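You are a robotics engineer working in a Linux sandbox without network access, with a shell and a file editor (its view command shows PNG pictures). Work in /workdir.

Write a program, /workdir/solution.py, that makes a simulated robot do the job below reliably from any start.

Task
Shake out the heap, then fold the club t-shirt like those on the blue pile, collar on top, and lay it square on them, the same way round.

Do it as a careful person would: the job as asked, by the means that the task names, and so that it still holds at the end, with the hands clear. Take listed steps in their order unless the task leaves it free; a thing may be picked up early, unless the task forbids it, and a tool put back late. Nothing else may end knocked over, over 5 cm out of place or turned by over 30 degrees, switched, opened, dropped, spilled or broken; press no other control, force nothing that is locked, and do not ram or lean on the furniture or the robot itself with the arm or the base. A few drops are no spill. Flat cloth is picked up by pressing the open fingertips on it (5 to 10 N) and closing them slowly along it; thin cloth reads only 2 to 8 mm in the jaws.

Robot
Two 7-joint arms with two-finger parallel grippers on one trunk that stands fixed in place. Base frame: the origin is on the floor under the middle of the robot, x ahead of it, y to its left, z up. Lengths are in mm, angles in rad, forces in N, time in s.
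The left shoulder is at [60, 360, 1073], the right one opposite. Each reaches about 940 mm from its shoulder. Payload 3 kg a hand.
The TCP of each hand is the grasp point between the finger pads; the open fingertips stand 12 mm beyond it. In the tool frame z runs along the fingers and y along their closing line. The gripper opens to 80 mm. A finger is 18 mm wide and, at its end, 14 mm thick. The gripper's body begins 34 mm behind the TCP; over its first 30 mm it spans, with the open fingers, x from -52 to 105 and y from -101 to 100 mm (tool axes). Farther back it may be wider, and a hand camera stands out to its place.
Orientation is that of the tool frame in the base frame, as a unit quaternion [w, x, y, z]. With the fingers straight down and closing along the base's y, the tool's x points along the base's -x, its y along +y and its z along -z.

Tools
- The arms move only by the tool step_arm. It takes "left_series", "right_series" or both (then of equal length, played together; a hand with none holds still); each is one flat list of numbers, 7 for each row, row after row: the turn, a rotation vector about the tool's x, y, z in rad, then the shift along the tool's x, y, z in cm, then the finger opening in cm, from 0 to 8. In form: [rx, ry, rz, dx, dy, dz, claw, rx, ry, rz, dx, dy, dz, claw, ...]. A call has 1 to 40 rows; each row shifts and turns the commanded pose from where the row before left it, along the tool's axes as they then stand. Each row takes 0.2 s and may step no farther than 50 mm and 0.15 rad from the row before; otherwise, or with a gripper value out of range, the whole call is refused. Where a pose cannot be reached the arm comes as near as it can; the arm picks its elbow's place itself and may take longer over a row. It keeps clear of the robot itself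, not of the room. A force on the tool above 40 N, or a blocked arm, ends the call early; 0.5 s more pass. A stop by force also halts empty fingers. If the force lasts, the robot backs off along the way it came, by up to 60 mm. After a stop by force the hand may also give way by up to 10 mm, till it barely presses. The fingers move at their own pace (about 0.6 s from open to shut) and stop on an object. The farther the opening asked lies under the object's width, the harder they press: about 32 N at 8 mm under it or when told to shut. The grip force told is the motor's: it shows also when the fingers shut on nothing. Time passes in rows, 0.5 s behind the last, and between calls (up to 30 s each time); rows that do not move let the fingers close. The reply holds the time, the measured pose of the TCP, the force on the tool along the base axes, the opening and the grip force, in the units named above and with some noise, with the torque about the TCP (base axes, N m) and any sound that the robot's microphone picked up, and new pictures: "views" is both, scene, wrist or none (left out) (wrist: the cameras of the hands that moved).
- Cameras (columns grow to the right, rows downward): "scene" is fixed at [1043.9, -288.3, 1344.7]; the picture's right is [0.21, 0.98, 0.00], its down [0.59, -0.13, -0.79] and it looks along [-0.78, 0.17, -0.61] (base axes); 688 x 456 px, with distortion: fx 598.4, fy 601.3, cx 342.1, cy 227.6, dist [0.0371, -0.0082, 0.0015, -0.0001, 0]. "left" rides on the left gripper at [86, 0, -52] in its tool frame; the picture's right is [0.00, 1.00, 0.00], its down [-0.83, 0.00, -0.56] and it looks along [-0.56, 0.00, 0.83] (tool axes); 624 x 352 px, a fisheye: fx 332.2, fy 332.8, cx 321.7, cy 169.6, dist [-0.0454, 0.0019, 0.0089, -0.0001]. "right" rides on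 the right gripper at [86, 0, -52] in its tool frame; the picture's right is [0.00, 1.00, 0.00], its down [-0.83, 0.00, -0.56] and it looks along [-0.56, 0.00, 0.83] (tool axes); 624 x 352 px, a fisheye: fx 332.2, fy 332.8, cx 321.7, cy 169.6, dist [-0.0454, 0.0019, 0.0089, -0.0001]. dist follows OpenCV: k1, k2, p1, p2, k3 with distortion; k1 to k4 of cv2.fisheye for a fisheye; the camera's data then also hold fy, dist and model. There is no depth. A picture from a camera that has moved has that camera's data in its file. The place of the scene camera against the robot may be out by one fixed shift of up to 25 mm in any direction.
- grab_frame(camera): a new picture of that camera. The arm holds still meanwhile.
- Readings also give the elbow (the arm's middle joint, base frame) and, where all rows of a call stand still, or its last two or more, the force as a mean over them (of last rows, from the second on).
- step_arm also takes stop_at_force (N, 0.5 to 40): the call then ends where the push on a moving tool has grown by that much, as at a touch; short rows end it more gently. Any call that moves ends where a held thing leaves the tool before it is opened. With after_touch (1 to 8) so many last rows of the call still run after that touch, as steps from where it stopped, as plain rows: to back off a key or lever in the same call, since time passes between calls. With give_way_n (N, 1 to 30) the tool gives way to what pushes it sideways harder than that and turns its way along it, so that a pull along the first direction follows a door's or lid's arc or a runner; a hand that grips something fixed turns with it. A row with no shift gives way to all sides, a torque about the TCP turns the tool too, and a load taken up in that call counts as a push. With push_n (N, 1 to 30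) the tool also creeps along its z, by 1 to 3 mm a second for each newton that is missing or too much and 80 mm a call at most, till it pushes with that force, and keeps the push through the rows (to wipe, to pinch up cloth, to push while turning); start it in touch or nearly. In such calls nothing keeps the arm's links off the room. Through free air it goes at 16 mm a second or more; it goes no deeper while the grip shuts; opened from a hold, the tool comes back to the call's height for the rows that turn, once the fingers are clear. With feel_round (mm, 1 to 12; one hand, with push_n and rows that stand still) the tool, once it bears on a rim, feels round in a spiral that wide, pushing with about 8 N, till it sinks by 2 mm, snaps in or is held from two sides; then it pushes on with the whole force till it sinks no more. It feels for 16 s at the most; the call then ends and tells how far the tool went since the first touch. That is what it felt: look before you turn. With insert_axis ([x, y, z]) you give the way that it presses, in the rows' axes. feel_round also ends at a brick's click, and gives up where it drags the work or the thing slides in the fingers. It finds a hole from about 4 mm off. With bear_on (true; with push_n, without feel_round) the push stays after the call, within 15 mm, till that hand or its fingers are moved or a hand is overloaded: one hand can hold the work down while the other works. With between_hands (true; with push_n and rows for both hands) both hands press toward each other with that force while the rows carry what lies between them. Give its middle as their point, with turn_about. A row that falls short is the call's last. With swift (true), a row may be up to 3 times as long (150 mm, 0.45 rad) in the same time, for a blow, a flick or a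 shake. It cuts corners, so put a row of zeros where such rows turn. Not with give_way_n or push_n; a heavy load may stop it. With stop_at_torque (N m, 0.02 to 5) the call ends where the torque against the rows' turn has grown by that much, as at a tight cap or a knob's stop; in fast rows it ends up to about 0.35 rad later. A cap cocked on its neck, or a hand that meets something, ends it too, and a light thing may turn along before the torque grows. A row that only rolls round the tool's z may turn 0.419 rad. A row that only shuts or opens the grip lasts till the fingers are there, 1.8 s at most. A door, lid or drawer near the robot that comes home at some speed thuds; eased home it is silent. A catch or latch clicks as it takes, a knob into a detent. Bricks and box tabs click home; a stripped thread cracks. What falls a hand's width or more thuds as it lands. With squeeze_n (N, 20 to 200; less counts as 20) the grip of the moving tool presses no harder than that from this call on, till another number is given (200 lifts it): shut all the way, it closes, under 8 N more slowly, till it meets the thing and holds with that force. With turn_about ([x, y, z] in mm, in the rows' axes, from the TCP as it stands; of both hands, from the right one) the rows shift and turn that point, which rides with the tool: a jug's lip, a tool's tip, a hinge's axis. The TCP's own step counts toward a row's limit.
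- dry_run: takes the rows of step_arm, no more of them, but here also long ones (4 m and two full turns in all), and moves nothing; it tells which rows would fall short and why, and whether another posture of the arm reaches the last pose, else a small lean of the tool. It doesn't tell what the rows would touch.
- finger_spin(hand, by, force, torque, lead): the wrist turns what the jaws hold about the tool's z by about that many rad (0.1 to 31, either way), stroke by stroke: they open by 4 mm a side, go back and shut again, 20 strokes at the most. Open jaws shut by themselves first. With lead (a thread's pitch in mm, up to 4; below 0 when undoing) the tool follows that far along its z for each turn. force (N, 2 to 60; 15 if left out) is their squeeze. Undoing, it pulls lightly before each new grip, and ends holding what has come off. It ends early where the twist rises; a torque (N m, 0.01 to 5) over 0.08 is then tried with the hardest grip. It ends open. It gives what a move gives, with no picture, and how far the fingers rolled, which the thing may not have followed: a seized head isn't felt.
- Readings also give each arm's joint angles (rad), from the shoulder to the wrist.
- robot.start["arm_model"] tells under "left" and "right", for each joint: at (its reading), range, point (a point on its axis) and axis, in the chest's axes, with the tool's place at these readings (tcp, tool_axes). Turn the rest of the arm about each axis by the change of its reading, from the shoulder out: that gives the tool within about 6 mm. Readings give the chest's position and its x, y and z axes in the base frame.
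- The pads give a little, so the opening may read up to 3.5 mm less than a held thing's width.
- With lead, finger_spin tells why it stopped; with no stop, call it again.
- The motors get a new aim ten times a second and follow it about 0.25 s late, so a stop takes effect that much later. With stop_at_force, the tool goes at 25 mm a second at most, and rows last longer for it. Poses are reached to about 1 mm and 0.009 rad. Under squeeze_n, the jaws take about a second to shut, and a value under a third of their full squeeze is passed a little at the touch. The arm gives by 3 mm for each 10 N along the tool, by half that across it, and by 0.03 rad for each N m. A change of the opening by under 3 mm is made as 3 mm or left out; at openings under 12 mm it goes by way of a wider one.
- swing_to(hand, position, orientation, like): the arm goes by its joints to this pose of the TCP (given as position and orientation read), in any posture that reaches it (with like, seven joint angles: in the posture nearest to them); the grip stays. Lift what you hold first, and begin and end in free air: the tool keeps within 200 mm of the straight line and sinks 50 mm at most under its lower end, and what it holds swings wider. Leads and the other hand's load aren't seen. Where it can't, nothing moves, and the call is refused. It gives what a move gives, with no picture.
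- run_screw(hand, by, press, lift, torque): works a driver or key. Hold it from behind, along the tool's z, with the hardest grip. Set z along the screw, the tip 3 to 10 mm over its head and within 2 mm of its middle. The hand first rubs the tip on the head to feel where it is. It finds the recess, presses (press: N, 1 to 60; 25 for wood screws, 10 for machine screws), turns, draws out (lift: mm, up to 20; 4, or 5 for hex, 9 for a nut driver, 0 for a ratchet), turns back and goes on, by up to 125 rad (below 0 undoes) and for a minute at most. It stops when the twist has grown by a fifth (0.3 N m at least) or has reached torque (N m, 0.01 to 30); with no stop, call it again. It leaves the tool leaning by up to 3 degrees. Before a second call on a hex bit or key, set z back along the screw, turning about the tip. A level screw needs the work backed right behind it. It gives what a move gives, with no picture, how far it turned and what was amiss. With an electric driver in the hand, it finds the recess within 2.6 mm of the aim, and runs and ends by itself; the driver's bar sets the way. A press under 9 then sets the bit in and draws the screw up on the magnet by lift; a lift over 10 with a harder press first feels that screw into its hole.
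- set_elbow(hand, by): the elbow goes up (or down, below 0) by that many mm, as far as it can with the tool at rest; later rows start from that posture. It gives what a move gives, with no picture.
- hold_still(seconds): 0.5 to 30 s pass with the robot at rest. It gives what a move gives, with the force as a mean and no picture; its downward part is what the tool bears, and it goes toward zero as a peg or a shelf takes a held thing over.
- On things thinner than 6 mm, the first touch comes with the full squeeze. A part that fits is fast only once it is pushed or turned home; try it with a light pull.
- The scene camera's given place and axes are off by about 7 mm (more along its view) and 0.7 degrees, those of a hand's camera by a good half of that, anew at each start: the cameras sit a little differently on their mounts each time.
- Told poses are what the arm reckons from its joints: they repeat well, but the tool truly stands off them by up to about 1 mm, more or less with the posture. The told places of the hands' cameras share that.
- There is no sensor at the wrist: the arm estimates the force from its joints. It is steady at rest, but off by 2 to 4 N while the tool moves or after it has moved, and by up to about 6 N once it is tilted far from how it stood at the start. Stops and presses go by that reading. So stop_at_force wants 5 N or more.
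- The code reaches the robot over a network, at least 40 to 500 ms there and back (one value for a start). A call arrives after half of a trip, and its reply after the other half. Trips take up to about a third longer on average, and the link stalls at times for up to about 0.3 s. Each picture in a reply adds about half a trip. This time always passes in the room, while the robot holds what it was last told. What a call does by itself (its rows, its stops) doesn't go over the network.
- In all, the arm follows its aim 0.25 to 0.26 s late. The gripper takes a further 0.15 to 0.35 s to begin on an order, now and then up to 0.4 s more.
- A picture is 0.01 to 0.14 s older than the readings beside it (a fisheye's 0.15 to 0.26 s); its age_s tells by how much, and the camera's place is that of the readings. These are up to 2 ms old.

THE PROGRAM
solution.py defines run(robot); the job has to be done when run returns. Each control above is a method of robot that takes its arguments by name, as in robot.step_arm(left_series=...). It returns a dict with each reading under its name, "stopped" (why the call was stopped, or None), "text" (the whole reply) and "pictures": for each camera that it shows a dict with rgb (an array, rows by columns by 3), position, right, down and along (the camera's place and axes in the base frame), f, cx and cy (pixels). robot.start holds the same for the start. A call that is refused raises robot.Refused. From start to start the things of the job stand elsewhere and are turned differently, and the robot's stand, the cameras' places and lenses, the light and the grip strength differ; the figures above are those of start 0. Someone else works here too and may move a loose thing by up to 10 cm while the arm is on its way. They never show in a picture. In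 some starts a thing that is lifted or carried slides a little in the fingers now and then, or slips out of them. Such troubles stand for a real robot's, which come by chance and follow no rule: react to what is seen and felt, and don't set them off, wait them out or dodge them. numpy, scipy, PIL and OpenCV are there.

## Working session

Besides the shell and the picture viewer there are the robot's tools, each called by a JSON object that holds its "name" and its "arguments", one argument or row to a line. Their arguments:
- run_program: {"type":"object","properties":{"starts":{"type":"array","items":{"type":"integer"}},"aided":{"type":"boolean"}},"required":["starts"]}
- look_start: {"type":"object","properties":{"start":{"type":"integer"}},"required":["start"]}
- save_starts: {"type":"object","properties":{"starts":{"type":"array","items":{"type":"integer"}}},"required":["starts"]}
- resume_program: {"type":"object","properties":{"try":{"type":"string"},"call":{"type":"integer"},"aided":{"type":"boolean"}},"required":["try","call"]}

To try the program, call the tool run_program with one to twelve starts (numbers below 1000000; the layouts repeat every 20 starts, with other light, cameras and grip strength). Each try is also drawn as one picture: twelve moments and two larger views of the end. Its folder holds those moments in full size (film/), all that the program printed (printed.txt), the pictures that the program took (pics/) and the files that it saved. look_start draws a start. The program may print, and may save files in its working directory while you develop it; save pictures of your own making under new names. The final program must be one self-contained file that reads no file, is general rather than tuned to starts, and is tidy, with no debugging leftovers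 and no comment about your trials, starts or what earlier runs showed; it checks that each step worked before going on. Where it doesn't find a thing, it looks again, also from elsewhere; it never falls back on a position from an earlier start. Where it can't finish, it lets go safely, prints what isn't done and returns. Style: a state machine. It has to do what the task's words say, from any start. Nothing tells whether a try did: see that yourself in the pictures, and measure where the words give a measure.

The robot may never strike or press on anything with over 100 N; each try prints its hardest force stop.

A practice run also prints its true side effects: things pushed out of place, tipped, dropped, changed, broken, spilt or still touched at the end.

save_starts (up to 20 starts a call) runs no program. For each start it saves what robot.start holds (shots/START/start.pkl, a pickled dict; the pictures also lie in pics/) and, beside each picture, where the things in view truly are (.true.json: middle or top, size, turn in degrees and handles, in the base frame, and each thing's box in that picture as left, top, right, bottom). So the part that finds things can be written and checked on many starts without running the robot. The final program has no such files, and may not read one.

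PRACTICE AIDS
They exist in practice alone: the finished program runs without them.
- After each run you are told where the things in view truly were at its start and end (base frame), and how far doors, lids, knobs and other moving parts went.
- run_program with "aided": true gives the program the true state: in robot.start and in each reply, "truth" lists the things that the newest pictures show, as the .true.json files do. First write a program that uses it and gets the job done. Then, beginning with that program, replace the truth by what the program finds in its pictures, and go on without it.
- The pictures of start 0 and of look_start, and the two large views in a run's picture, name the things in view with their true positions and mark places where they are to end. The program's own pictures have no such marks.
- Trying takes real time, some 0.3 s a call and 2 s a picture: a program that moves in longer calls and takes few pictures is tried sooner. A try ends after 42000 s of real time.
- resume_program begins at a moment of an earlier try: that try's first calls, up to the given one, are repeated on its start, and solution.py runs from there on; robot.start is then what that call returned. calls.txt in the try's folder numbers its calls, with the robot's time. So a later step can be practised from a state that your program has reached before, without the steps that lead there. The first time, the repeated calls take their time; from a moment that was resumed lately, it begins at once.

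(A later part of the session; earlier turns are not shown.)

```bash
cd /workdir; cut -c1-170 f1.txt | head -90
```

```text
/workdir/dev.py:1076: RuntimeWarning: invalid value encountered in cast
  def _r(e): return str([np.round(x).astype(int).tolist() if isinstance(x, (float, np.floating, np.ndarray)) else {k[0]: np.round(v).astype(int).tolist() for k, v in x.it
 #1 look n7 2+0.7 l[549,150,1212]e1 g80.0 q0.1,1.7 r[510,-190,1213]e0 g80.0 q0.1,1.6 
  board [636. 103. -15.] [([636.0, 104.0], -16)]
 #2 push n31 10+1.2 l[399,371,1120]e1 g80.0 q-0.1,1.3 r[730,52,830]e0 g80.0 q0.4,0.9 
 #3 look n14 13+0.9 l[549,200,1212]e1 g80.0 q0.1,1.6 r[510,-190,1213]e1 g80.0 q0.1,1.6 
  board [637. 191.   9.] [([635.0, 191.0], 9)]
 #4 push n30 20+1.3 l[628,246,829]e1 g80.0 q-0.5,0.9 r[400,-370,1121]e1 g80.0 q-0.1,1.3 
 #5 look n14 24+0.8 l[512,404,1212]e1 g80.0 q-0.0,1.6 r[509,-190,1213]e1 g80.0 q0.1,1.6 
  board [600. 392.  10.] [([602.0, 396.0], 9)]
== clear_table -> shake_out  t24 r9
 #6 look n9 27+1.2 l[539,30,1212]e1 g80.0 q0.1,1.7 r[540,-231,1213]e1 g80.0 q0.0,1.6 
  own [[533,-268,758],[585,-160,742],[614,-165,756],[487,-292,747],[639,-143,758]] None
 #7 shake_out n13 32+1.8 l[399,370,1119]e1 g80.0 q-0.1,1.3 r[633,-219,872]e1 g2.0 q-0.0,0.7 
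 #8 shake_out n11 35+0.9 r[630,59,1240]e1 g2.0 q-0.1,1.4 
 #9 shake n9 37+0.8 r[630,60,1241]e1 g2.0 q-0.0,1.4 
 #10 look n33 45+1.6 l[538,31,1212]e1 g80.0 q0.1,1.7 r[540,-230,1212]e1 g80.0 q0.0,1.6 
  own [[742,-67,741],[643,-33,765],[647,-4,782],[453,-123,741],[574,-105,759]] None
== shake_out -> hang_from_tip  t45 r21
 #11 pinch n19 52+2.4 l[619,15,774]e1 g6.3 q-0.1,0.6 r[400,-370,1120]e1 g80.0 q-0.1,1.3 
 #12 hang_from n14 55+0.8 l[630,-110,1370]e0 g6.3 q-0.1,1.1 
 #13 shake n9 58+0.9 l[630,-110,1370]e0 g6.3 q-0.0,1.1 
 #14 hang_from n25 64+0.9 l[799,200,829]e1 g6.3 q0.0,1.0 
== hang_from_tip -> stretch_ends  t64 r33
 #15 look n7 66+0.8 r[540,-181,1213]e1 g80.0 q0.1,1.6 
  own [[777,125,741],[753,127,806],[656,-76,758],[682,25,741],[665,-72,746]] None
== stretch_ends -> hang_from_tip  t66 r35
 #16 pinch n34 76+2.9 l[399,370,1120]e1 g40.0 q-0.1,1.3 r[655,-130,774]e0 g3.5 q0.5,0.6 
 #17 hang_from n18 80+0.9 r[630,-110,1370]e0 g3.5 q0.1,1.7 
 #18 shake n9 83+0.8 r[630,-110,1370]e1 g3.5 q0.1,1.7 
 #19 hang_from n25 89+0.9 r[800,-420,830]e0 g3.5 q0.2,0.9 
== hang_from_tip -> stretch_ends  t89 r49
 #20 look n11 92+0.9 l[540,-40,1212]e1 g80.0 q0.0,1.7 
  own [[631,-123,741],[617,-119,743],[665,-394,750],[782,-245,746],[737,-401,809]] None
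== stretch_ends -> hang_from_tip  t92 r51
 #21 pinch n29 100+2.8 l[517,-145,773]e1 g2.0 q-0.2,0.7 r[400,-370,1120]e0 g40.0 q-0.1,1.3 
 #22 hang_from n14 104+0.9 l[630,-110,1369]e1 g2.0 q-0.0,1.1 
 #23 shake n9 107+0.9 l[629,-109,1369]e2 g2.0 q-0.0,1.1 
 #24 hang_from n25 113+0.9 l[799,201,830]e1 g2.0 q0.0,1.0 
== hang_from_tip -> stretch_ends  t113 r65
 #25 look n7 115+0.8 r[540,-181,1213]e1 g80.0 q0.1,1.6 
  own [[744,81,742],[850,60,753],[540,-104,790],[658,-173,749],[591,-130,759]] None
 #26 pinch n16 120+1.7 l[799,200,830]e1 g2.0 q0.0,1.0 r[582,-179,774]e1 g5.3 q0.0,0.4 
 #27 hang n9 122+0.8 l[640,103,1130]e1 g2.0 q0.0,1.3 r[640,-324,1130]e1 g5.3 q0.0,1.2 
 #28 hang n6 125+1.8 l[639,151,1130]e34 g2.0 q0.0,1.3 r[640,-371,1130]e34 g5.3 q0.0,1.2 in row 4 (right hand): the force on the tool changed by as muc
 #29 shake n10 128+0.8 l[640,140,1129]e1 g2.0 q0.0,1.3 r[640,-361,1130]e0 g5.3 q0.0,1.2 
 #30 lay_out n23 134+0.9 l[501,140,761]e1 g2.0 q0.0,0.3 r[500,-361,762]e0 g5.3 q0.0,0.2 
== stretch_ends -> spread  t134 r81
 #31 look n12 138+1.4 l[540,30,1212]e1 g80.0 q0.1,1.7 r[540,-230,1213]e1 g80.0 q0.1,1.6 
  own [[607,-8,741],[615,-7,743],[510,-197,742],[606,-290,774],[479,-303,772]] None
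  fit [606. -10. 227.] down share 0.44
 #32 pinch n23 144+1.9 l[714,-134,776]e1 g2.6 q-0.1,0.6 r[478,-351,774]e1 g3.9 q0.8,0.3 
 #33 hang n13 148+0.9 l[641,42,1220]e1 g2.6 q0.0,1.6 r[639,-263,1220]e1 g3.9 q0.1,1.5 
 #34 hang n7 150+1.1 l[641,78,1220]e62 g2.6 q0.0,1.5 r[640,-298,1220]e62 g3.9 q0.0,1.5 in row 4 (right hand): the force on the tool changed by as muc
 #35 shake n10 153+0.8 l[640,68,1220]e0 g2.6 q0.0,1.6 r[640,-288,1221]e1 g3.9 q0.0,1.5 
 #36 lay_out n25 159+1.0 l[475,68,762]e0 g2.6 q0.0,0.3 r[475,-288,762]e0 g3.9 q0.2,0.2 
== spread -> spread [80,76,(hem,shoulder,1,425,0),{l:[713,-134],r:[478,-351]}] t159 r96
 #37 look n15 163+1.4 l[539,30,1213]e1 g80.0 q0.1,1.7 r[540,-230,1213]e0 g80.0 q0.0,1.6 
  own [[584,74,743],[565,62,741],[571,-281,741],[669,-247,748],[474,-224,747]] None
  fit [255. -61. 347.] down share 0.54
 #38 pinch n18 169+1.8 l[679,-13,775]e1 g3.0 q-0.1,0.8 r[611,-277,774]e0 g3.7 q0.2,0.4 
 #39 hang n9 171+0.8 l[640,26,1200]e0 g3.0 q-0.0,1.5 r[640,-246,1200]e0 g3.7 q0.0,1.4 
 #40 shake n9 174+0.9 l[640,26,1200]e0 g3.0 q-0.0,1.5 r[639,-246,1200]e1 g3.7 q0.0,1.4 
 #41 lay_out n25 180+0.9 l[460,26,763]e1 g3.0 q-0.0,0.3 r[460,-246,762]e1 g3.7 q0.1,0.1 
== spread -> spread [73,16,(shoulder,shoulder,-1,405,55),{l:[679,-13],r:[612,-276]}] t180 r109
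 #42 look n15 184+1.4 l[539,30,1213]e0 g80.0 q0.1,1.7 r[539,-231,1212]e1 g80.0 q0.0,1.6 
  own [[481,91,755],[498,68,749],[376,-211,719],[416,-144,620],[499,-214,753]] None
  fit [ 607. -137.  168.] down share 0.42
== spread -> begin_again [105,58,(hem,hem,-1,445,45),{l:[626,28],r:[520,-269]}] t184 r111
== begin_again -> hang_from_tip  t184 r111
 #43 pinch n19 190+2.4 l[465,69,773]e1 g7.5 q-0.0,0.3 r[400,-370,1120]e0 g80.0 q-0.1,1.3 
 #44 hang_from n16 194+0.8 l[630,-110,1370]e0 g7.5 q-0.0,1.1 
 #45 shake n9 197+0.9 l[630,-110,1370]e1 g7.5 q0.0,1.1 
 #46 hang_from n25 203+0.9 l[800,200,830]e0 g7.5 q0.0,1.0 
== hang_from_tip -> stretch_ends  t203 r122
 #47 look n7 205+0.9 r[540,-181,1212]e1 g80.0 q0.1,1.6 
  own [[814,213,843],[821,198,820],[802,-126,744],[659,79,759],[641,-72,764]] None
== stretch_ends -> hang_from_tip  t205 r124
 #48 pinch n30 214+2.8 l[399,370,1119]e1 g40.0 q-0.1,1.3 r[689,-107,774]e1 g0.0 q-0.1,0.7 
Trying again: the cloth is not in the fingers
 #49 recover n3 216+1.4 l[400,370,1210]e1 g40.0 q-0.1,1.5 r[689,-107,863]e1 g40.0 q-0.1,0.8 
 #50 look n10 219+0.9 l[539,30,1213]e1 g80.0 q0.1,1.7 r[539,-230,1213]e1 g80.0 q0.0,1.6 
  own [[509,344,810],[564,325,827],[818,191,742],[592,174,758],[674,71,761]] None
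  fit [ 610. -194.  100.] down share 0.27
== spread -> begin_again [-9223372036854775808,0,None,None] t219 r131
== begin_again -> hang_from_tip  t219 r131
   !! hand body hits left t=223.8 [504. 236. 761.]
 #51 pinch n20 225+2.3 l[504,236,774]e1 g7.3 q-0.0,0.2 r[400,-370,1120]e0 g80.0 q-0.1,1.3 
 #52 hang_from n17 230+0.9 l[630,-110,1370]e0 g7.3 q-0.1,1.1 
 #53 shake n9 232+0.9 l[630,-110,1370]e0 g7.3 q-0.0,1.1 
```

View /workdir/view/a.png

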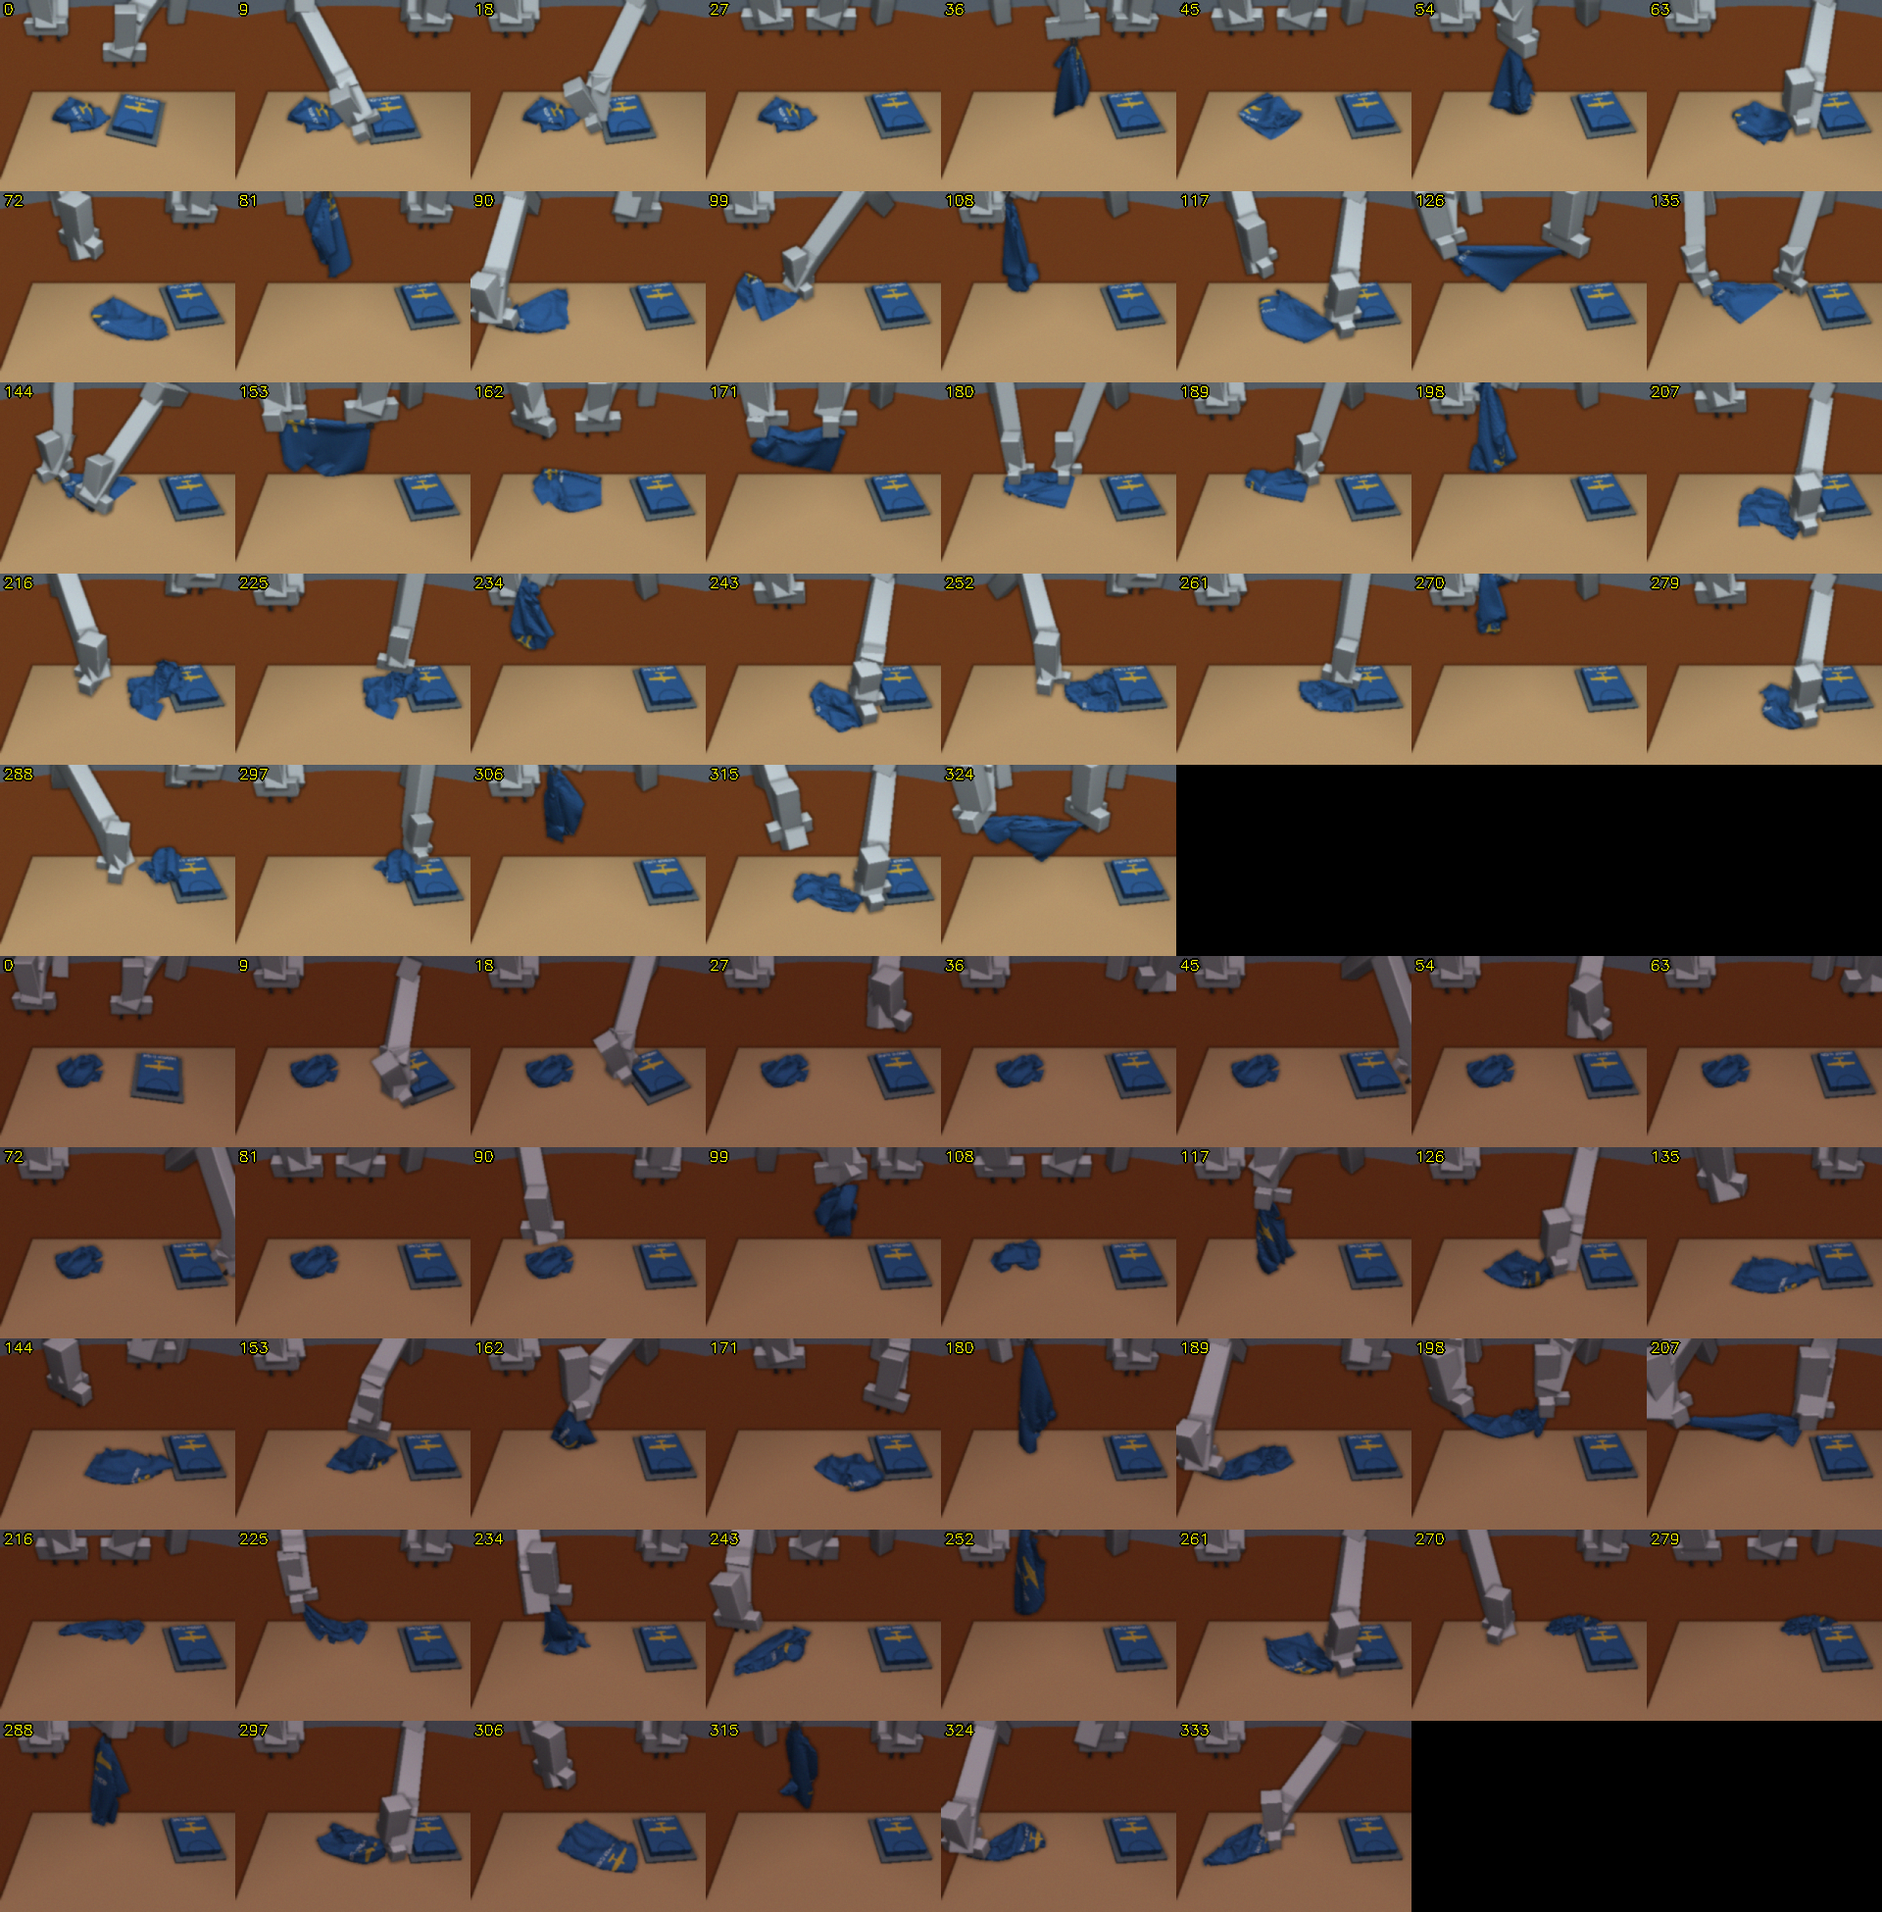

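```bash
cd /workdir; cut -c1-170 f2.txt | head -40; sed -n 1,213p sim/fake.py | cut -c1-260
```

```text
 #1 look n8 2+0.7 l[550,150,1213]e1 g80.0 q0.1,1.7 r[510,-190,1213]e1 g80.0 q0.1,1.6 
  board [656. 214. -11.] [([654.0, 214.0], -9)]
 #2 push n31 10+1.4 l[765,236,830]e0 g80.0 q-0.3,1.3 r[400,-370,1120]e0 g80.0 q0.0,1.3 
 #3 look n13 14+1.0 l[549,354,1213]e1 g80.0 q-0.0,1.6 r[509,-189,1212]e1 g80.0 q0.1,1.6 
  board [645. 345.  22.] [([642.0, 347.0], 24)]
 #4 push n25 20+1.3 l[597,249,831]e1 g80.0 q-0.5,0.9 r[400,-370,1120]e0 g80.0 q-0.0,1.3 
 #5 look n15 24+1.0 l[536,415,1213]e0 g80.0 q-0.0,1.6 r[510,-190,1213]e1 g80.0 q0.1,1.6 
  board [634. 407.  11.] [([631.0, 409.0], 9)]
 #6 push n24 30+1.4 l[585,259,830]e0 g80.0 q-0.6,0.8 r[400,-370,1119]e1 g80.0 q-0.0,1.3 
 #7 look n15 34+0.9 l[541,425,1213]e0 g80.0 q-0.0,1.6 r[509,-190,1212]e1 g80.0 q0.1,1.6 
  board [632. 417.   9.] [([628.0, 418.0], 7)]
   !! lamp 30 t=38.3 [659. 483. 967.]
   !! lamp 15 t=38.4 [665. 486. 955.]
   !! lamp 0 t=38.6 [671. 489. 932.]
 #8 push n21 40+1.4 l[672,490,830]e0 g80.0 q0.6,0.8 r[400,-370,1120]e0 g80.0 q-0.0,1.3 
 #9 push n2 44+4.1 l[658,580,830]e1 g80.0 q0.6,0.9 
 #10 push n7 46+0.9 l[669,564,830]e1 g80.0 q0.6,1.0 
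 #11 look n16 50+1.0 l[544,399,1213]e0 g80.0 q-0.0,1.6 r[509,-190,1213]e0 g80.0 q0.1,1.6 
  board [635. 405.   8.] [([632.0, 406.0], 6)]
 #12 push n25 57+1.4 l[614,260,831]e1 g80.0 q-0.6,0.9 r[400,-370,1120]e0 g80.0 q-0.0,1.3 
 #13 look n15 61+0.9 l[542,424,1213]e1 g80.0 q-0.0,1.6 r[509,-190,1213]e0 g80.0 q0.1,1.6 
  board [631. 415.   8.] [([628.0, 416.0], 6)]
 #14 push n20 66+1.4 l[658,484,830]e1 g80.0 q0.6,0.8 r[400,-370,1119]e1 g80.0 q-0.0,1.3 
 #15 push n2 71+4.1 l[645,575,830]e0 g80.0 q0.6,0.9 
 #16 push n7 73+0.9 l[654,559,830]e1 g80.0 q0.6,0.9 
 #17 look n16 77+1.0 l[543,397,1213]e0 g80.0 q-0.0,1.6 r[509,-190,1212]e0 g80.0 q0.1,1.6 
  board [634. 402.   2.] [([632.0, 403.0], 5)]
== clear_table -> shake_out  t77 r8
 #18 look n9 80+1.3 l[540,31,1213]e1 g80.0 q0.0,1.7 r[540,-230,1213]e1 g80.0 q0.1,1.6 
  own [[617,-123,776],[557,-270,776],[554,-139,741],[653,-105,741],[675,-257,741]] None
 #19 shake_out n13 85+2.0 l[400,370,1120]e0 g80.0 q-0.0,1.3 r[624,-214,872]e0 g0.0 q-0.0,0.7 
== shake_out -> shake_out  t85 r10
 #20 look n9 88+0.9 l[540,29,1213]e1 g80.0 q0.1,1.7 r[539,-230,1213]e0 g80.0 q0.0,1.6 
  own [[620,-124,779],[563,-274,776],[554,-139,741],[653,-105,741],[675,-257,741]] None
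 #21 shake_out n13 92+2.0 l[400,370,1120]e1 g80.0 q-0.1,1.3 r[624,-216,830]e0 g2.0 q-0.0,0.6 
 #22 shake_out n12 96+0.9 r[630,60,1240]e0 g2.0 q-0.1,1.4 
 #23 shake n9 98+0.9 r[630,60,1240]e0 g2.0 q-0.0,1.4 
 #24 look n33 106+1.6 l[539,30,1213]e1 g80.0 q0.1,1.7 r[540,-230,1212]e0 g80.0 q0.0,1.6 
  own [[572,-183,811],[647,-347,742],[480,-137,741],[517,-128,755],[591,-121,750]] None
== shake_out -> hang_from_tip  t106 r26
"""Stand-in for the simulated robot, on my own cloth model."""
import numpy as np, cv2, pickle, json, os, sys, collections
sys.path.insert(0,'/workdir/tools')
from scipy.spatial.transform import Rotation as Rot
from cloth import *; from kin import *; from geo import project
HANDS=('left','right'); BL=0.012
CAM_P=np.array([86.,0,-52]); CAM_R=np.array([[0,1,0],[-.8273,0,-.5617],[-.5617,0,.8273]]).T
def Rz(a): return rodr(np.array([0,0,1.]),a)
def texture(P):
    top=P['neck'][1]; T=np.zeros((2,560,700,3),np.uint8); T[:]=(50,92,146); px=lambda L:np.int32([(350+a,top-b) for a,b in L]); f=T[0]
    for L in([(-75,142),(0,135),(75,142),(75,156),(0,163),(-75,156)],[(-4,120),(4,120),(7,140),(4,190),(-4,190),(-7,140)],[(-28,188),(0,182),(28,188),(28,197),(-28,197)]): cv2.fillPoly(f,[px(L)],(215,170,65))
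    t=np.zeros((30,230),np.uint8); cv2.putText(t,'HARBOUR FLYERS',(2,24),0,.85,255,3); t=cv2.resize(t,(180,28))[::-1]; f[int(top)-238:int(top)-210,260:440][t>100]=(205,205,205)
    for k,d in((0,P['fd']),(1,P['bd'])): cv2.ellipse(T[k],(350,int(top)),(int(P['neck'][0]+11),int(d+11)),0,180,360,(42,76,120),10)
    return T
def boxmesh(c,R,hf,step=25):
    V=[];T=[];n0=0
    for a in range(3):
        b,d=(a+1)%3,(a+2)%3; nb,nd=int(2*hf[b]/step)+2,int(2*hf[d]/step)+2
        for sg in(-1,1):
            G=np.zeros((nb,nd,3)); G[...,a]=sg*hf[a]; G[...,b]=np.linspace(-hf[b],hf[b],nb)[:,None]; G[...,d]=np.linspace(-hf[d],hf[d],nd)
            I=np.arange(nb*nd).reshape(nb,nd)+n0; n0+=nb*nd; V.append(G.reshape(-1,3))
            T+=[np.c_[I[:-1,:-1].ravel(),I[1:,:-1].ravel(),I[1:,1:].ravel()],np.c_[I[:-1,:-1].ravel(),I[1:,1:].ravel(),I[:-1,1:].ravel()]]
    return np.concatenate(V)@R.T+c,np.concatenate(T)
class Hand: pass
class Refused(Exception): pass
class Fake:
    Refused=Refused
    def __init__(s,start=0,seed=0,out=None,cloth=None,slip=0.,**kw):
        s.rng=np.random.default_rng(seed*100+start); s.c=cloth or Cloth(**kw); s.out=out; s.t=0.; s.calls=0; s.film=[]; s.warn=collections.OrderedDict(); s.slip=slip; s.awake_t=0; s.snap=[]
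        d=s.d=pickle.load(open(f'/workdir/shots/{start%20}/start.pkl','rb')); s.tex=texture(s.c.pat); s.rays={}; s.calm=0; s.lat=s.rng.uniform(.05,.5); s.slide={}
        B=[t for c in('left','scene') for t in json.load(open(f'/workdir/shots/{start%20}/pics/000_{c}.true.json'))['things'] if t['name']=='folded club t-shirt' and t['centre'][2]>780][0]
        s.board=np.array([B['centre'][0]-2.5,B['centre'][1]+.5,np.radians(B['yaw']+89)]); s.home=s.board.copy(); s.H={}; s.gain=s.rng.uniform(.75,1.2)*s.rng.uniform(.93,1.07,3)
        for h in HANDS:
            a=s.H[h]=Hand(); a.q=np.array(d[h+'_joint angles']); a.p,a.R=np.array(d[h+'_position']),np.diag([-1.,1,-1]); a.cmd=(a.p.copy(),a.R.copy()); a.aim=a.cmd
            a.hist=collections.deque([(a.p,a.R)]*31,31); a.gap=a.gcmd=80.; a.gh=collections.deque([80.]*42,42); a.held=None; a.F=np.zeros(3); a.press=0; a.bias=np.zeros(3); a.stack=0
            a.ce=(s.rng.normal(0,2.2,3),Rot.from_rotvec(s.rng.normal(0,.004,3)).as_matrix())
        if out: os.makedirs(out,exist_ok=True)
    def heap(s,seed,at=(630,-210)):
        c=s.c; f=f'/workdir/sim/heaps/{len(c.UV)}_{seed}.npy'; r=np.random.default_rng(seed); c.set_boxes([TABLE]); A=c.A
        if not os.path.exists(f):
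            c.flat(np.array([800,100]),r.uniform(0,360),r.random()<.6); g=np.linalg.norm(c.UV-c.UV[r.integers(len(c.UV))]*[.7,.7]-[0,70],axis=1)<14; A.W[g]=0
            for i in range(200): A.KV[g,:3]=[0,0,.35*(i<130)]; c.block()
            while c.X[g,2].min()>860: A.KV[g,:3]=[.1*np.cos(i/15),.1*np.sin(i/15),-.3]; i+=1; c.block()
            A.W[:]=1
            for i in range(130): c.block()
            os.makedirs(os.path.dirname(f),exist_ok=True); np.save(f,c.X)
        X=np.load(f); m=np.r_[X[:,:2].mean(0),0]; c.set((X-m)@Rz(s.rng.uniform(0,6.28)).T+np.r_[at,0]); s.begin()
    def begin(s): s.start=s.reply(('scene','left','right')); s.start['arm_model']=s.d['arm_model']
    def pile_boxes(s):
        R=Rz(s.board[2]); c=s.board[:2]
        return [(np.r_[c,747.5],R,np.array([150,130,7.5])),(np.r_[c,775],R,np.array([120,102,20.]))]
    def hand_boxes(s,a):
        g=a.gap/2+7
        return [(a.p+a.R@c,a.R,np.array(hf,float)) for c,hf in(([0,g,-11],[9,7,23]),([0,-g,-11],[9,7,23]),([0,0,-67],[30,100,33]),([68,0,-58],[36,22,22]),([0,0,-190],[45,45,90]))]
    def support(s,P):
        l=(P[:,:2]-s.board[:2])@Rz(s.board[2])[:2,:2]; z=np.where((P[:,0]>420)&(P[:,0]<1200)&(P[:,1]>-520)&(P[:,1]<730),740.,0)
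        z=np.where((np.abs(l)<[144,124]).all(1),755,z); return np.where((np.abs(l)<[120,102]).all(1),795,z)
    def say(s,k,v=''):
        if k not in s.warn: s.warn[k]=f't={s.t:.1f} {v}'; print('   !!',k,s.warn[k])
    def tick(s):
        c=s.c; A=c.A; X=c.X; B=[TABLE,FLOOR]; near=False; b0=s.board.copy()
        for h,a in s.H.items():
            a.hist.append(a.aim); a.gh.append(a.gcmd); old=s.hand_boxes(a); Hs=list(a.hist)[:21:4]
            p=np.mean([x[0] for x in Hs],0); U,_,Vt=np.linalg.svd(sum(x[1] for x in Hs)); R=U@Vt; g=a.gap/2+7; a.F=np.zeros(3); a.press=0
            if p[2]<900:
                tips=p+np.array([[x,y,12] for y in(g,-g) for x in(-9,9)])@R.T; sup=s.support(tips); mid=tips.reshape(2,2,3).mean(1)
                for k in range(2):
                    if a.held is None: a.stack=min(20,1.2*np.sum((np.linalg.norm(X[:,:2]-mid[k,:2],axis=1)<22)&(X[:,2]<mid[k,2]+30))/6.)
                    sup[2*k:2*k+2]+=a.stack if a.held is None else 1
                pen=(sup-tips[:,2]).max(); a.press=pen
                if pen>0: p=p+[0,0,pen]; a.F[2]=pen/.3
                if pen>12: s.say('pressed hard '+h,pen)
                body=p+np.array([[x,y,-34] for x in(-52,30) for y in(-100,0,100)]+[[105,-25,-34],[105,25,-34],[112,0,-70]])@R.T
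                if (s.support(body)>body[:,2]).any(): s.say('hand body hits '+h,np.round(p))
                for t in tips:
                    if t[2]<754:
                        Rb=Rz(s.board[2])[:2,:2]; l=(t[:2]-s.board[:2])@Rb; q=np.array([150,130])-np.abs(l)
                        if q.min()>0:
                            k=np.argmin(q); n=-np.sign(l[k])*Rb[:,k]; r=t[:2]-s.board[:2]; d=n*q[k]; key=(h,round(float((t-p)@R[:,1])),round(float((t-p)@R[:,0])))
                            if key in s.slide and s.slide[key][0]>s.t-.02: tg=Rb[:,1-k]; d=d+tg*np.clip(l[1-k]-s.slide[key][1][1-k],-.6*q[k],.6*q[k])
                            J=np.array([-r[1],r[0]]); f=np.linalg.solve(np.eye(2)+np.outer(J,J)/110**2,d); s.board+=np.r_[f,J@f/110**2]
                            s.slide[key]=(s.t,(t[:2]-s.board[:2])@Rz(s.board[2])[:2,:2])
            if p[1]>400:
                d=np.linalg.norm(p+np.array([[x,y,z] for x in(-52,52) for y in(-100,0,100) for z in(-34,-64)]+[[105,0,-50],[0,0,-120],[0,0,-207]])@R.T-[795,675,965],axis=1).min()-90
                if d<45: s.say(f'lamp {d//15*15:.0f}',np.round(p))
            a.p,a.R=p,R; g0=a.gap; want=a.gh[0]; L=(X-p)@R
            if want<g0-.01 and a.held is None and a.gcmd<12 and g0>14:
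                flat=a.press>-4 and p[2]<900; S=(np.abs(L[:,0])<12)&(np.abs(L[:,1])<g0/2+(11 if flat else 1))&(L[:,2]>-34)&(L[:,2]<(40 if flat else 13))&(A.W>0)
                if S.any(): a.held=np.where(S)[0]; a.L0=L[S]; a.g0=g0; a.flat=flat; A.W[S]=0; a.gmin=float(np.clip(S.sum()/(g0+20)*13,2,25)); a.grip=a.L0; a.opening=False
            floor=a.gmin if a.held is not None else 0; a.gap=max(g0+np.clip(want-g0,-1.6,1.6),floor)
            if a.held is not None:
                if a.gap>g0+.01 and a.gap>a.gmin+5 or s.slip and a.gap<=floor and s.rng.random()<s.slip*BL:
                    if a.gap<=g0: print('   (slipped)',h,s.t)
                    A.W[a.held]=1; a.held=None; a.free_t=s.t
                else:
                    T=a.L0.copy(); k=min(1,(a.gap+5)/(a.g0+5)); f=a.g0/2+2; y=np.abs(T[:,1])
                    if a.flat:
                        k=max(k,.25); ridge=np.maximum(f-y,0)*np.sqrt(1-k*k); T[:,1]=np.sign(T[:,1])*(np.minimum(y,f)*k+np.maximum(y-f,0)); T[:,2]-=ridge
                    else: T[:,1]*=max(k,.3)
                    A.KV[a.held,:3]=(p+T@R.T-X[a.held])/12
                    m=np.isin(c.E,a.held); k=m[:,0]!=m[:,1]; e=c.E[k]; sg=np.where(m[k,0],1,-1)[:,None]; d=(X[e[:,1]]-X[e[:,0]])*sg; l=np.linalg.norm(d,axis=1)
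                    a.F+=((np.maximum(l-c.EL[k],0)/l)[:,None]*d).sum(0)*.3; near=True
            if ((np.abs(L[:,0])<120)&(np.abs(L[:,1])<120)&(L[:,2]<40)).any():
                near=True
                for k,(o,n) in enumerate(zip(old,s.hand_boxes(a))):
                    if k>=2 or a.held is None and (p[2]>=900 or a.press<-25 or a.gap>25 and s.t-getattr(a,'free_t',-9)<3 and p[2]-12>s.support(p[None])[0]+5): B.append((o[0],n[1],n[2]+2,n[0]-o[0],.5))
        mv=np.r_[s.board[:2]-b0[:2],0]; B+=[(c0-mv,R,hf+1.1,mv,.7) for c0,R,hf in s.pile_boxes()]
        s.calm=0 if near or np.abs(mv).max()>0 and (np.linalg.norm(X[:,:2]-s.board[:2],axis=1)<200).any() else s.calm+1
        if s.calm<60: c.set_boxes(B); c.block(); s.awake_t+=BL
        else: A.V[:]=0
        s.t+=BL
        if s.out and int(s.t/1.5)>=len(s.film): s.film.append(s.overview())
    def wait(s,t):
        for i in range(int(round(t/BL))): s.tick()
    def plan(s,kw):
        out={}
        for h in HANDS:
            if kw.get(h+'_series') is not None:
                p,R=s.H[h].cmd; q=s.H[h].q; out[h]=[]; rows=np.array(kw[h+'_series'],float).reshape(-1,7); k=3 if kw.get('swift') else 1
                if not 0<len(rows)<=40: raise Refused('rows')
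                for r in rows:
                    if not kw.get('dry') and(np.linalg.norm(r[3:6])>5*k+1e-6 or np.linalg.norm(r[:3])>.15*k+1e-6 or not 0<=r[6]<=8): raise Refused(f'row too long {r}')
                    p=p+R@r[3:6]*10; R=R@Rot.from_rotvec(r[:3]).as_matrix(); q0=q; q,ep,er=ARMS[h].ik(q,p,R); got=(p,R) if ep<2 and er<.02 else ARMS[h].fk(q)[:2]
                    out[h].append((got,r[6]*10,q,(p,R),ep,er,np.abs(q-q0).max(),np.linalg.norm(r[3:6])*10))
        if len({len(v) for v in out.values()})!=1: raise Refused('lengths')
        return out
    def step_arm(s,**kw):
        P=s.plan(kw); s.wait(s.lat/2); stop=None; F0={h:s.H[h].F.copy() for h in P}; n=len(next(iter(P.values()))); sf=kw.get('stop_at_force'); off={h:np.zeros(3) for h in P}
        if kw.get('push_n'):
            for i in range(250):
                for h in P:
                    a=s.H[h]; d=np.clip((kw['push_n']-a.F[2])*.03,-.2,.2)*a.R[:,2]; off[h]+=d; a.aim=(a.aim[0]+d,a.aim[1])
                s.tick()
                if all(abs(s.H[h].F[2]-kw['push_n'])<2 for h in P): break
        for k in range(n):
            m=int(max([17]+[P[h][k][6]/2.2/BL for h in P]+[P[h][k][7]/25/BL for h in P if sf])); A0={h:s.H[h].aim for h in P}; rv={}
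            for h in P:
                got,g,q,cmd,ep,er,_,l=P[h][k]; a=s.H[h]; a.q=q; a.cmd=(got[0]+off[h],got[1]); rv[h]=Rot.from_matrix(A0[h][1].T@got[1]).as_rotvec()
                if l<.3 and abs(g-a.gcmd)>3 and np.abs(rv[h]).max()<.004: m=max(m,int((.5+abs(g-a.gap)/133)/BL))
                a.gcmd=g
                if ep>4 or er>.04: s.say(f'short {h} call {s.calls+1}',f'row {k} by {ep:.0f} mm {er:.2f} rad at {np.round(cmd[0])} q {np.round(q,2)}')
            cl=clearance(s.H['left'].q,s.H['right'].q)
            if cl<15: s.say(f'arms close call {s.calls+1}',f'row {k} {cl:.0f}')
            for h in P:
                b=ARMS[h].balls(s.H[h].q)
                if (b[:,1]-b[:,3]).min()<-560 or (b[:,1]+b[:,3]).max()>760: s.say(f'shelf {h} call {s.calls+1}',f'row {k}')
            for j in range(1,m+1):
                for h in P: s.H[h].aim=(A0[h][0]+(P[h][k][0][0]+off[h]-A0[h][0])*j/m,A0[h][1]@rodr(rv[h]/(np.linalg.norm(rv[h])+1e-12),np.linalg.norm(rv[h])*j/m))
                s.tick()
                for h in P:
                    f=np.linalg.norm(s.H[h].F-F0[h])
                    if sf and f>sf: stop=f'stopped in row {k+1} ({h} hand): the force on the tool changed by as much as was asked'
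                    if np.linalg.norm(s.H[h].F)>40: stop=f'stopped in row {k+1} ({h} hand): the force on the tool passed its limit'; s.say('force stop',h)
                if stop: break
            if stop:
                for h in P: a=s.H[h]; a.aim=a.cmd=(a.p.copy(),a.R.copy())
                break
        s.wait(.5); v=kw.get('views'); r=s.reply((['scene'] if v in('scene','both') else [])+(list(P) if v in('wrist','both') else [])); r['stopped']=stop; return r
    def swing_to(s,hand,position,orientation,like):
        a=s.H[hand]; w,x,y,z=orientation; R=Rot.from_quat([x,y,z,w]).as_matrix(); p=np.array(position); a.q,e,_=ARMS[hand].ik(like,p,R,80); print('   swing_to',hand,np.round(a.q,2),e); a.cmd=a.aim=(p,R); s.wait(3); return s.reply([])
    def dry_run(s,**kw):
        P=s.plan(dict(kw,dry=True)); return {'text':str({h:[k for k,r in enumerate(v) if r[4]>3] for h,v in P.items()})}
    def grab_frame(s,camera): s.wait(s.lat/2); return s.reply([camera])
    def hold_still(s,seconds): s.wait(seconds+s.lat/2); return s.reply([])
    def reply(s,cams):
        r={'stopped':None,'text':'','t':round(s.t,1),'pictures':{}}; s.calls+=s.t>0
        for h,a in s.H.items():
            q=Rot.from_matrix(a.R).as_quat(); r.update({h+'_position':np.round(a.p+s.rng.normal(0,.3,3),1).tolist(),h+'_orientation':np.round(q[[3,0,1,2]],3).tolist(),h+'_contact_force':np.round(a.F+s.rng.normal(0,1.5,3),1).tolist(),h+'_finger_gap':round(a.gap
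        for k in cams:
            cam=dict(s.d['pictures'][k]); true=dict(cam)
            if k!='scene':
                a=s.H[k]
                for D,p,R in((cam,a.p+a.R@CAM_P,a.R@CAM_R),(true,a.p+a.R@(CAM_P+a.ce[0]),a.R@CAM_R@a.ce[1])): D.update(position=p,right=R[:,0],down=R[:,1],along=R[:,2])
            cam['rgb']=s.render(true,k); r['pictures'][k]=cam
            if s.out: cv2.imwrite(f'{s.out}/{s.calls:03d}_{k}.png',cam['rgb'][...,::-1]); json.dump({a:(b.tolist() if isinstance(b,np.ndarray) else b) for a,b in cam.items() if a!='rgb'},open(f'{s.out}/{s.calls:03d}_{k}.json','w'))
        X=s.c.X; K=s.c.key; f=lambda v:np.round(v).tolist()
        r['truth']=[{'name':'club t-shirt','centre':f(X.mean(0)),'top_z':f(X[:,2].max()),'own_corners':[f(X[K[k]]) for k in('hem-','hem+','tip+','tip-')],'neck':f((X[K['neck+']]+X[K['neck-']])/2)},{'name':'shirt board','centre':f(np.r_[s.board[:2],747]),'yaw':
        s.snap.append(X.astype(np.float32))
        if s.t>0: s.wait(s.lat/2*(1+len(cams)))
        return r
    def render(s,cam,name,size=None):
        ht,wd=size or cam['rgb'].shape[:2]; c=s.c; A=c.A; X=c.X; V=[X]; T=[c.T]; col=[np.zeros((len(c.T),3))]; n=len(X); eye=np.asarray(cam['position']); pb=s.pile_boxes()
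        M=[(pb[0],(95,103,108)),((pb[1][0],pb[1][1],pb[1][2]),(-1,0,0))]
        for h,a in s.H.items():
            hb=s.hand_boxes(a); M+=[(b,(70,68,70)) for b in hb[:2]]+[((a.p+a.R@[0,sg*(a.gap/2+20),-28],a.R,np.array([9,12,12.])),(190,190,195)) for sg in(-1,1)]
            if h!=name:
                M+=[(b,(205,203,205)) for b in hb[2:]]; P=ARMS[h].fk(a.q)[2]
                for u,v in((P[0],P[2]),(P[3],P[4]),(P[4],P[6])):
                    z=(v-u)/np.linalg.norm(v-u); x=np.cross(z,[.1,.2,.97]); x/=np.linalg.norm(x); M.append((((u+v)/2,np.c_[x,np.cross(z,x),z],np.array([48,48,np.linalg.norm(v-u)/2+45])),(215,213,215)))
        for b,k in M: v,t=boxmesh(*b); V.append(v); T.append(t+n); n+=len(v); col.append(np.tile(k,(len(t),1)))
        V,T,col=map(np.concatenate,(V,T,col)); A.RP[:n,:2]=project(cam,V); A.RP[:n,2]=np.linalg.norm(V-eye,axis=1); A.RT3[:T.size]=T.ravel(); Z=A.ZB[:ht*wd]; Z[:]=[0,0,1e9,-1]; c.raster(len(T),wd,ht)
        if name not in s.rays:
            u,v=np.meshgrid((np.arange(wd)-cam['cx'])/cam['f'],(np.arange(ht)-cam['cy'])/cam['fy']); r=np.hypot(u,v)+1e-9; k=cam['dist']; th=r.copy()
            for i in range(6): th=r/(1+k[0]*th**2+k[1]*th**4+(k[2]*th**6+k[3]*th**8 if cam['model']=='fisheye' else 0))
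            if cam['model']!='fisheye': th=np.arctan(th)
            s.rays[name]=np.stack([u/r*np.sin(th),v/r*np.sin(th),np.cos(th)],-1).reshape(-1,3)
        D=s.rays[name]@np.array([cam['right'],cam['down'],cam['along']]); d=(740-eye[2])/np.minimum(D[:,2],-1e-6); P=eye+D*d[:,None]; on=(P[:,0]>420)&(P[:,0]<1200)&(P[:,1]>-520)&(P[:,1]<730)
        im=np.where(on[:,None],[185.,142,100],np.where(D[:,2:]<-.4,[110.,55,25],[85,88,95])); k=np.where((Z[:,3]>=0)&((Z[:,2]<d)|~on))[0]; t=Z[k,3].astype(int); w=np.c_[1-Z[k,0]-Z[k,1],Z[k,:2]]
        N=np.cross(V[T[:,1]]-V[T[:,0]],V[T[:,2]]-V[T[:,0]]); N/=np.linalg.norm(N,axis=1)[:,None]+1e-9; n=N[t]; rgb=col[t].astype(float); cl=t<len(c.T); inside=(n*D[k]).sum(1)>0; n[inside]*=-1
        uv=(c.UV[c.T[t[cl]]]*w[cl,:,None]).sum(1); rgb[cl]=s.tex[((c.TP[t[cl]]<0)|inside[cl]).astype(int),np.clip(uv[:,1],0,559).astype(int),(uv[:,0]+350).astype(int)]
        m=rgb[:,0]<0; l=((V[T[t[m]]]*w[m,:,None]).sum(1)-pb[1][0])@pb[1][1]; rgb[m]=s.tex[0,(l[:,0]+c.pat['neck'][1]-122).astype(int),(350-l[:,1]).astype(int)]
        im[k]=rgb*(.62+.4*np.clip(n@[-.3,.3,.9],-.5,1))[:,None]; dep=np.minimum(np.where(on,d,3000),Z[:,2]).reshape(ht,wd).astype(np.float32); dep=np.minimum(dep,3000)
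        ao=1-.4*np.clip(cv2.GaussianBlur(np.clip(dep-cv2.erode(dep,np.ones((5,5)))-6,0,15),(0,0),1.5)/15,0,1); im=cv2.GaussianBlur((im.reshape(ht,wd,3)*ao[...,None]*s.gain).astype(np.float32),(0,0),.9)
        return np.clip(im+s.rng.normal(0,2.5,im.shape),0,255).astype(np.uint8)
    def overview(s):
        e=np.array([1500,0,1750.]); a=np.array([620,0,900.])-e; a/=np.linalg.norm(a); r=np.array([0,1.,0])
        im=s.render(dict(position=e,along=a,right=r,down=np.cross(a,r),f=330,fy=330,cx=160,cy=130,dist=[0]*5,model='radial'),'over',(260,320))[...,::-1].copy(); return im
    def score(s):
        X=s.c.X; l=(X[:,:2]-s.board[:2])@Rz(s.board[2])[:2,:2]; K=s.c.key; d=s.board-s.home
        return dict(t=round(s.t),awake=round(s.awake_t),lo=np.round(l.min(0)+[122,107.5]).tolist(),hi=np.round(l.max(0)-[122,107.5]).tolist(),z=np.round([X[:,2].min()-795,X[:,2].max()-795]).tolist(),neck=np.round((l[K['neck+']]+l[K['neck-']])/2).tolist(),board
    def save_film(s,path,cols=8,a=0,b=None,n=40):
        from mont import mont
        I=list(range(len(s.film)))[int(a/1.5):None if b is None else int(b/1.5)]; I=I[::(len(I)+n-1)//n]; mont([s.film[i] for i in I],path,cols,.75,[f'{i*1.5:.0f}' for i in I])
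```

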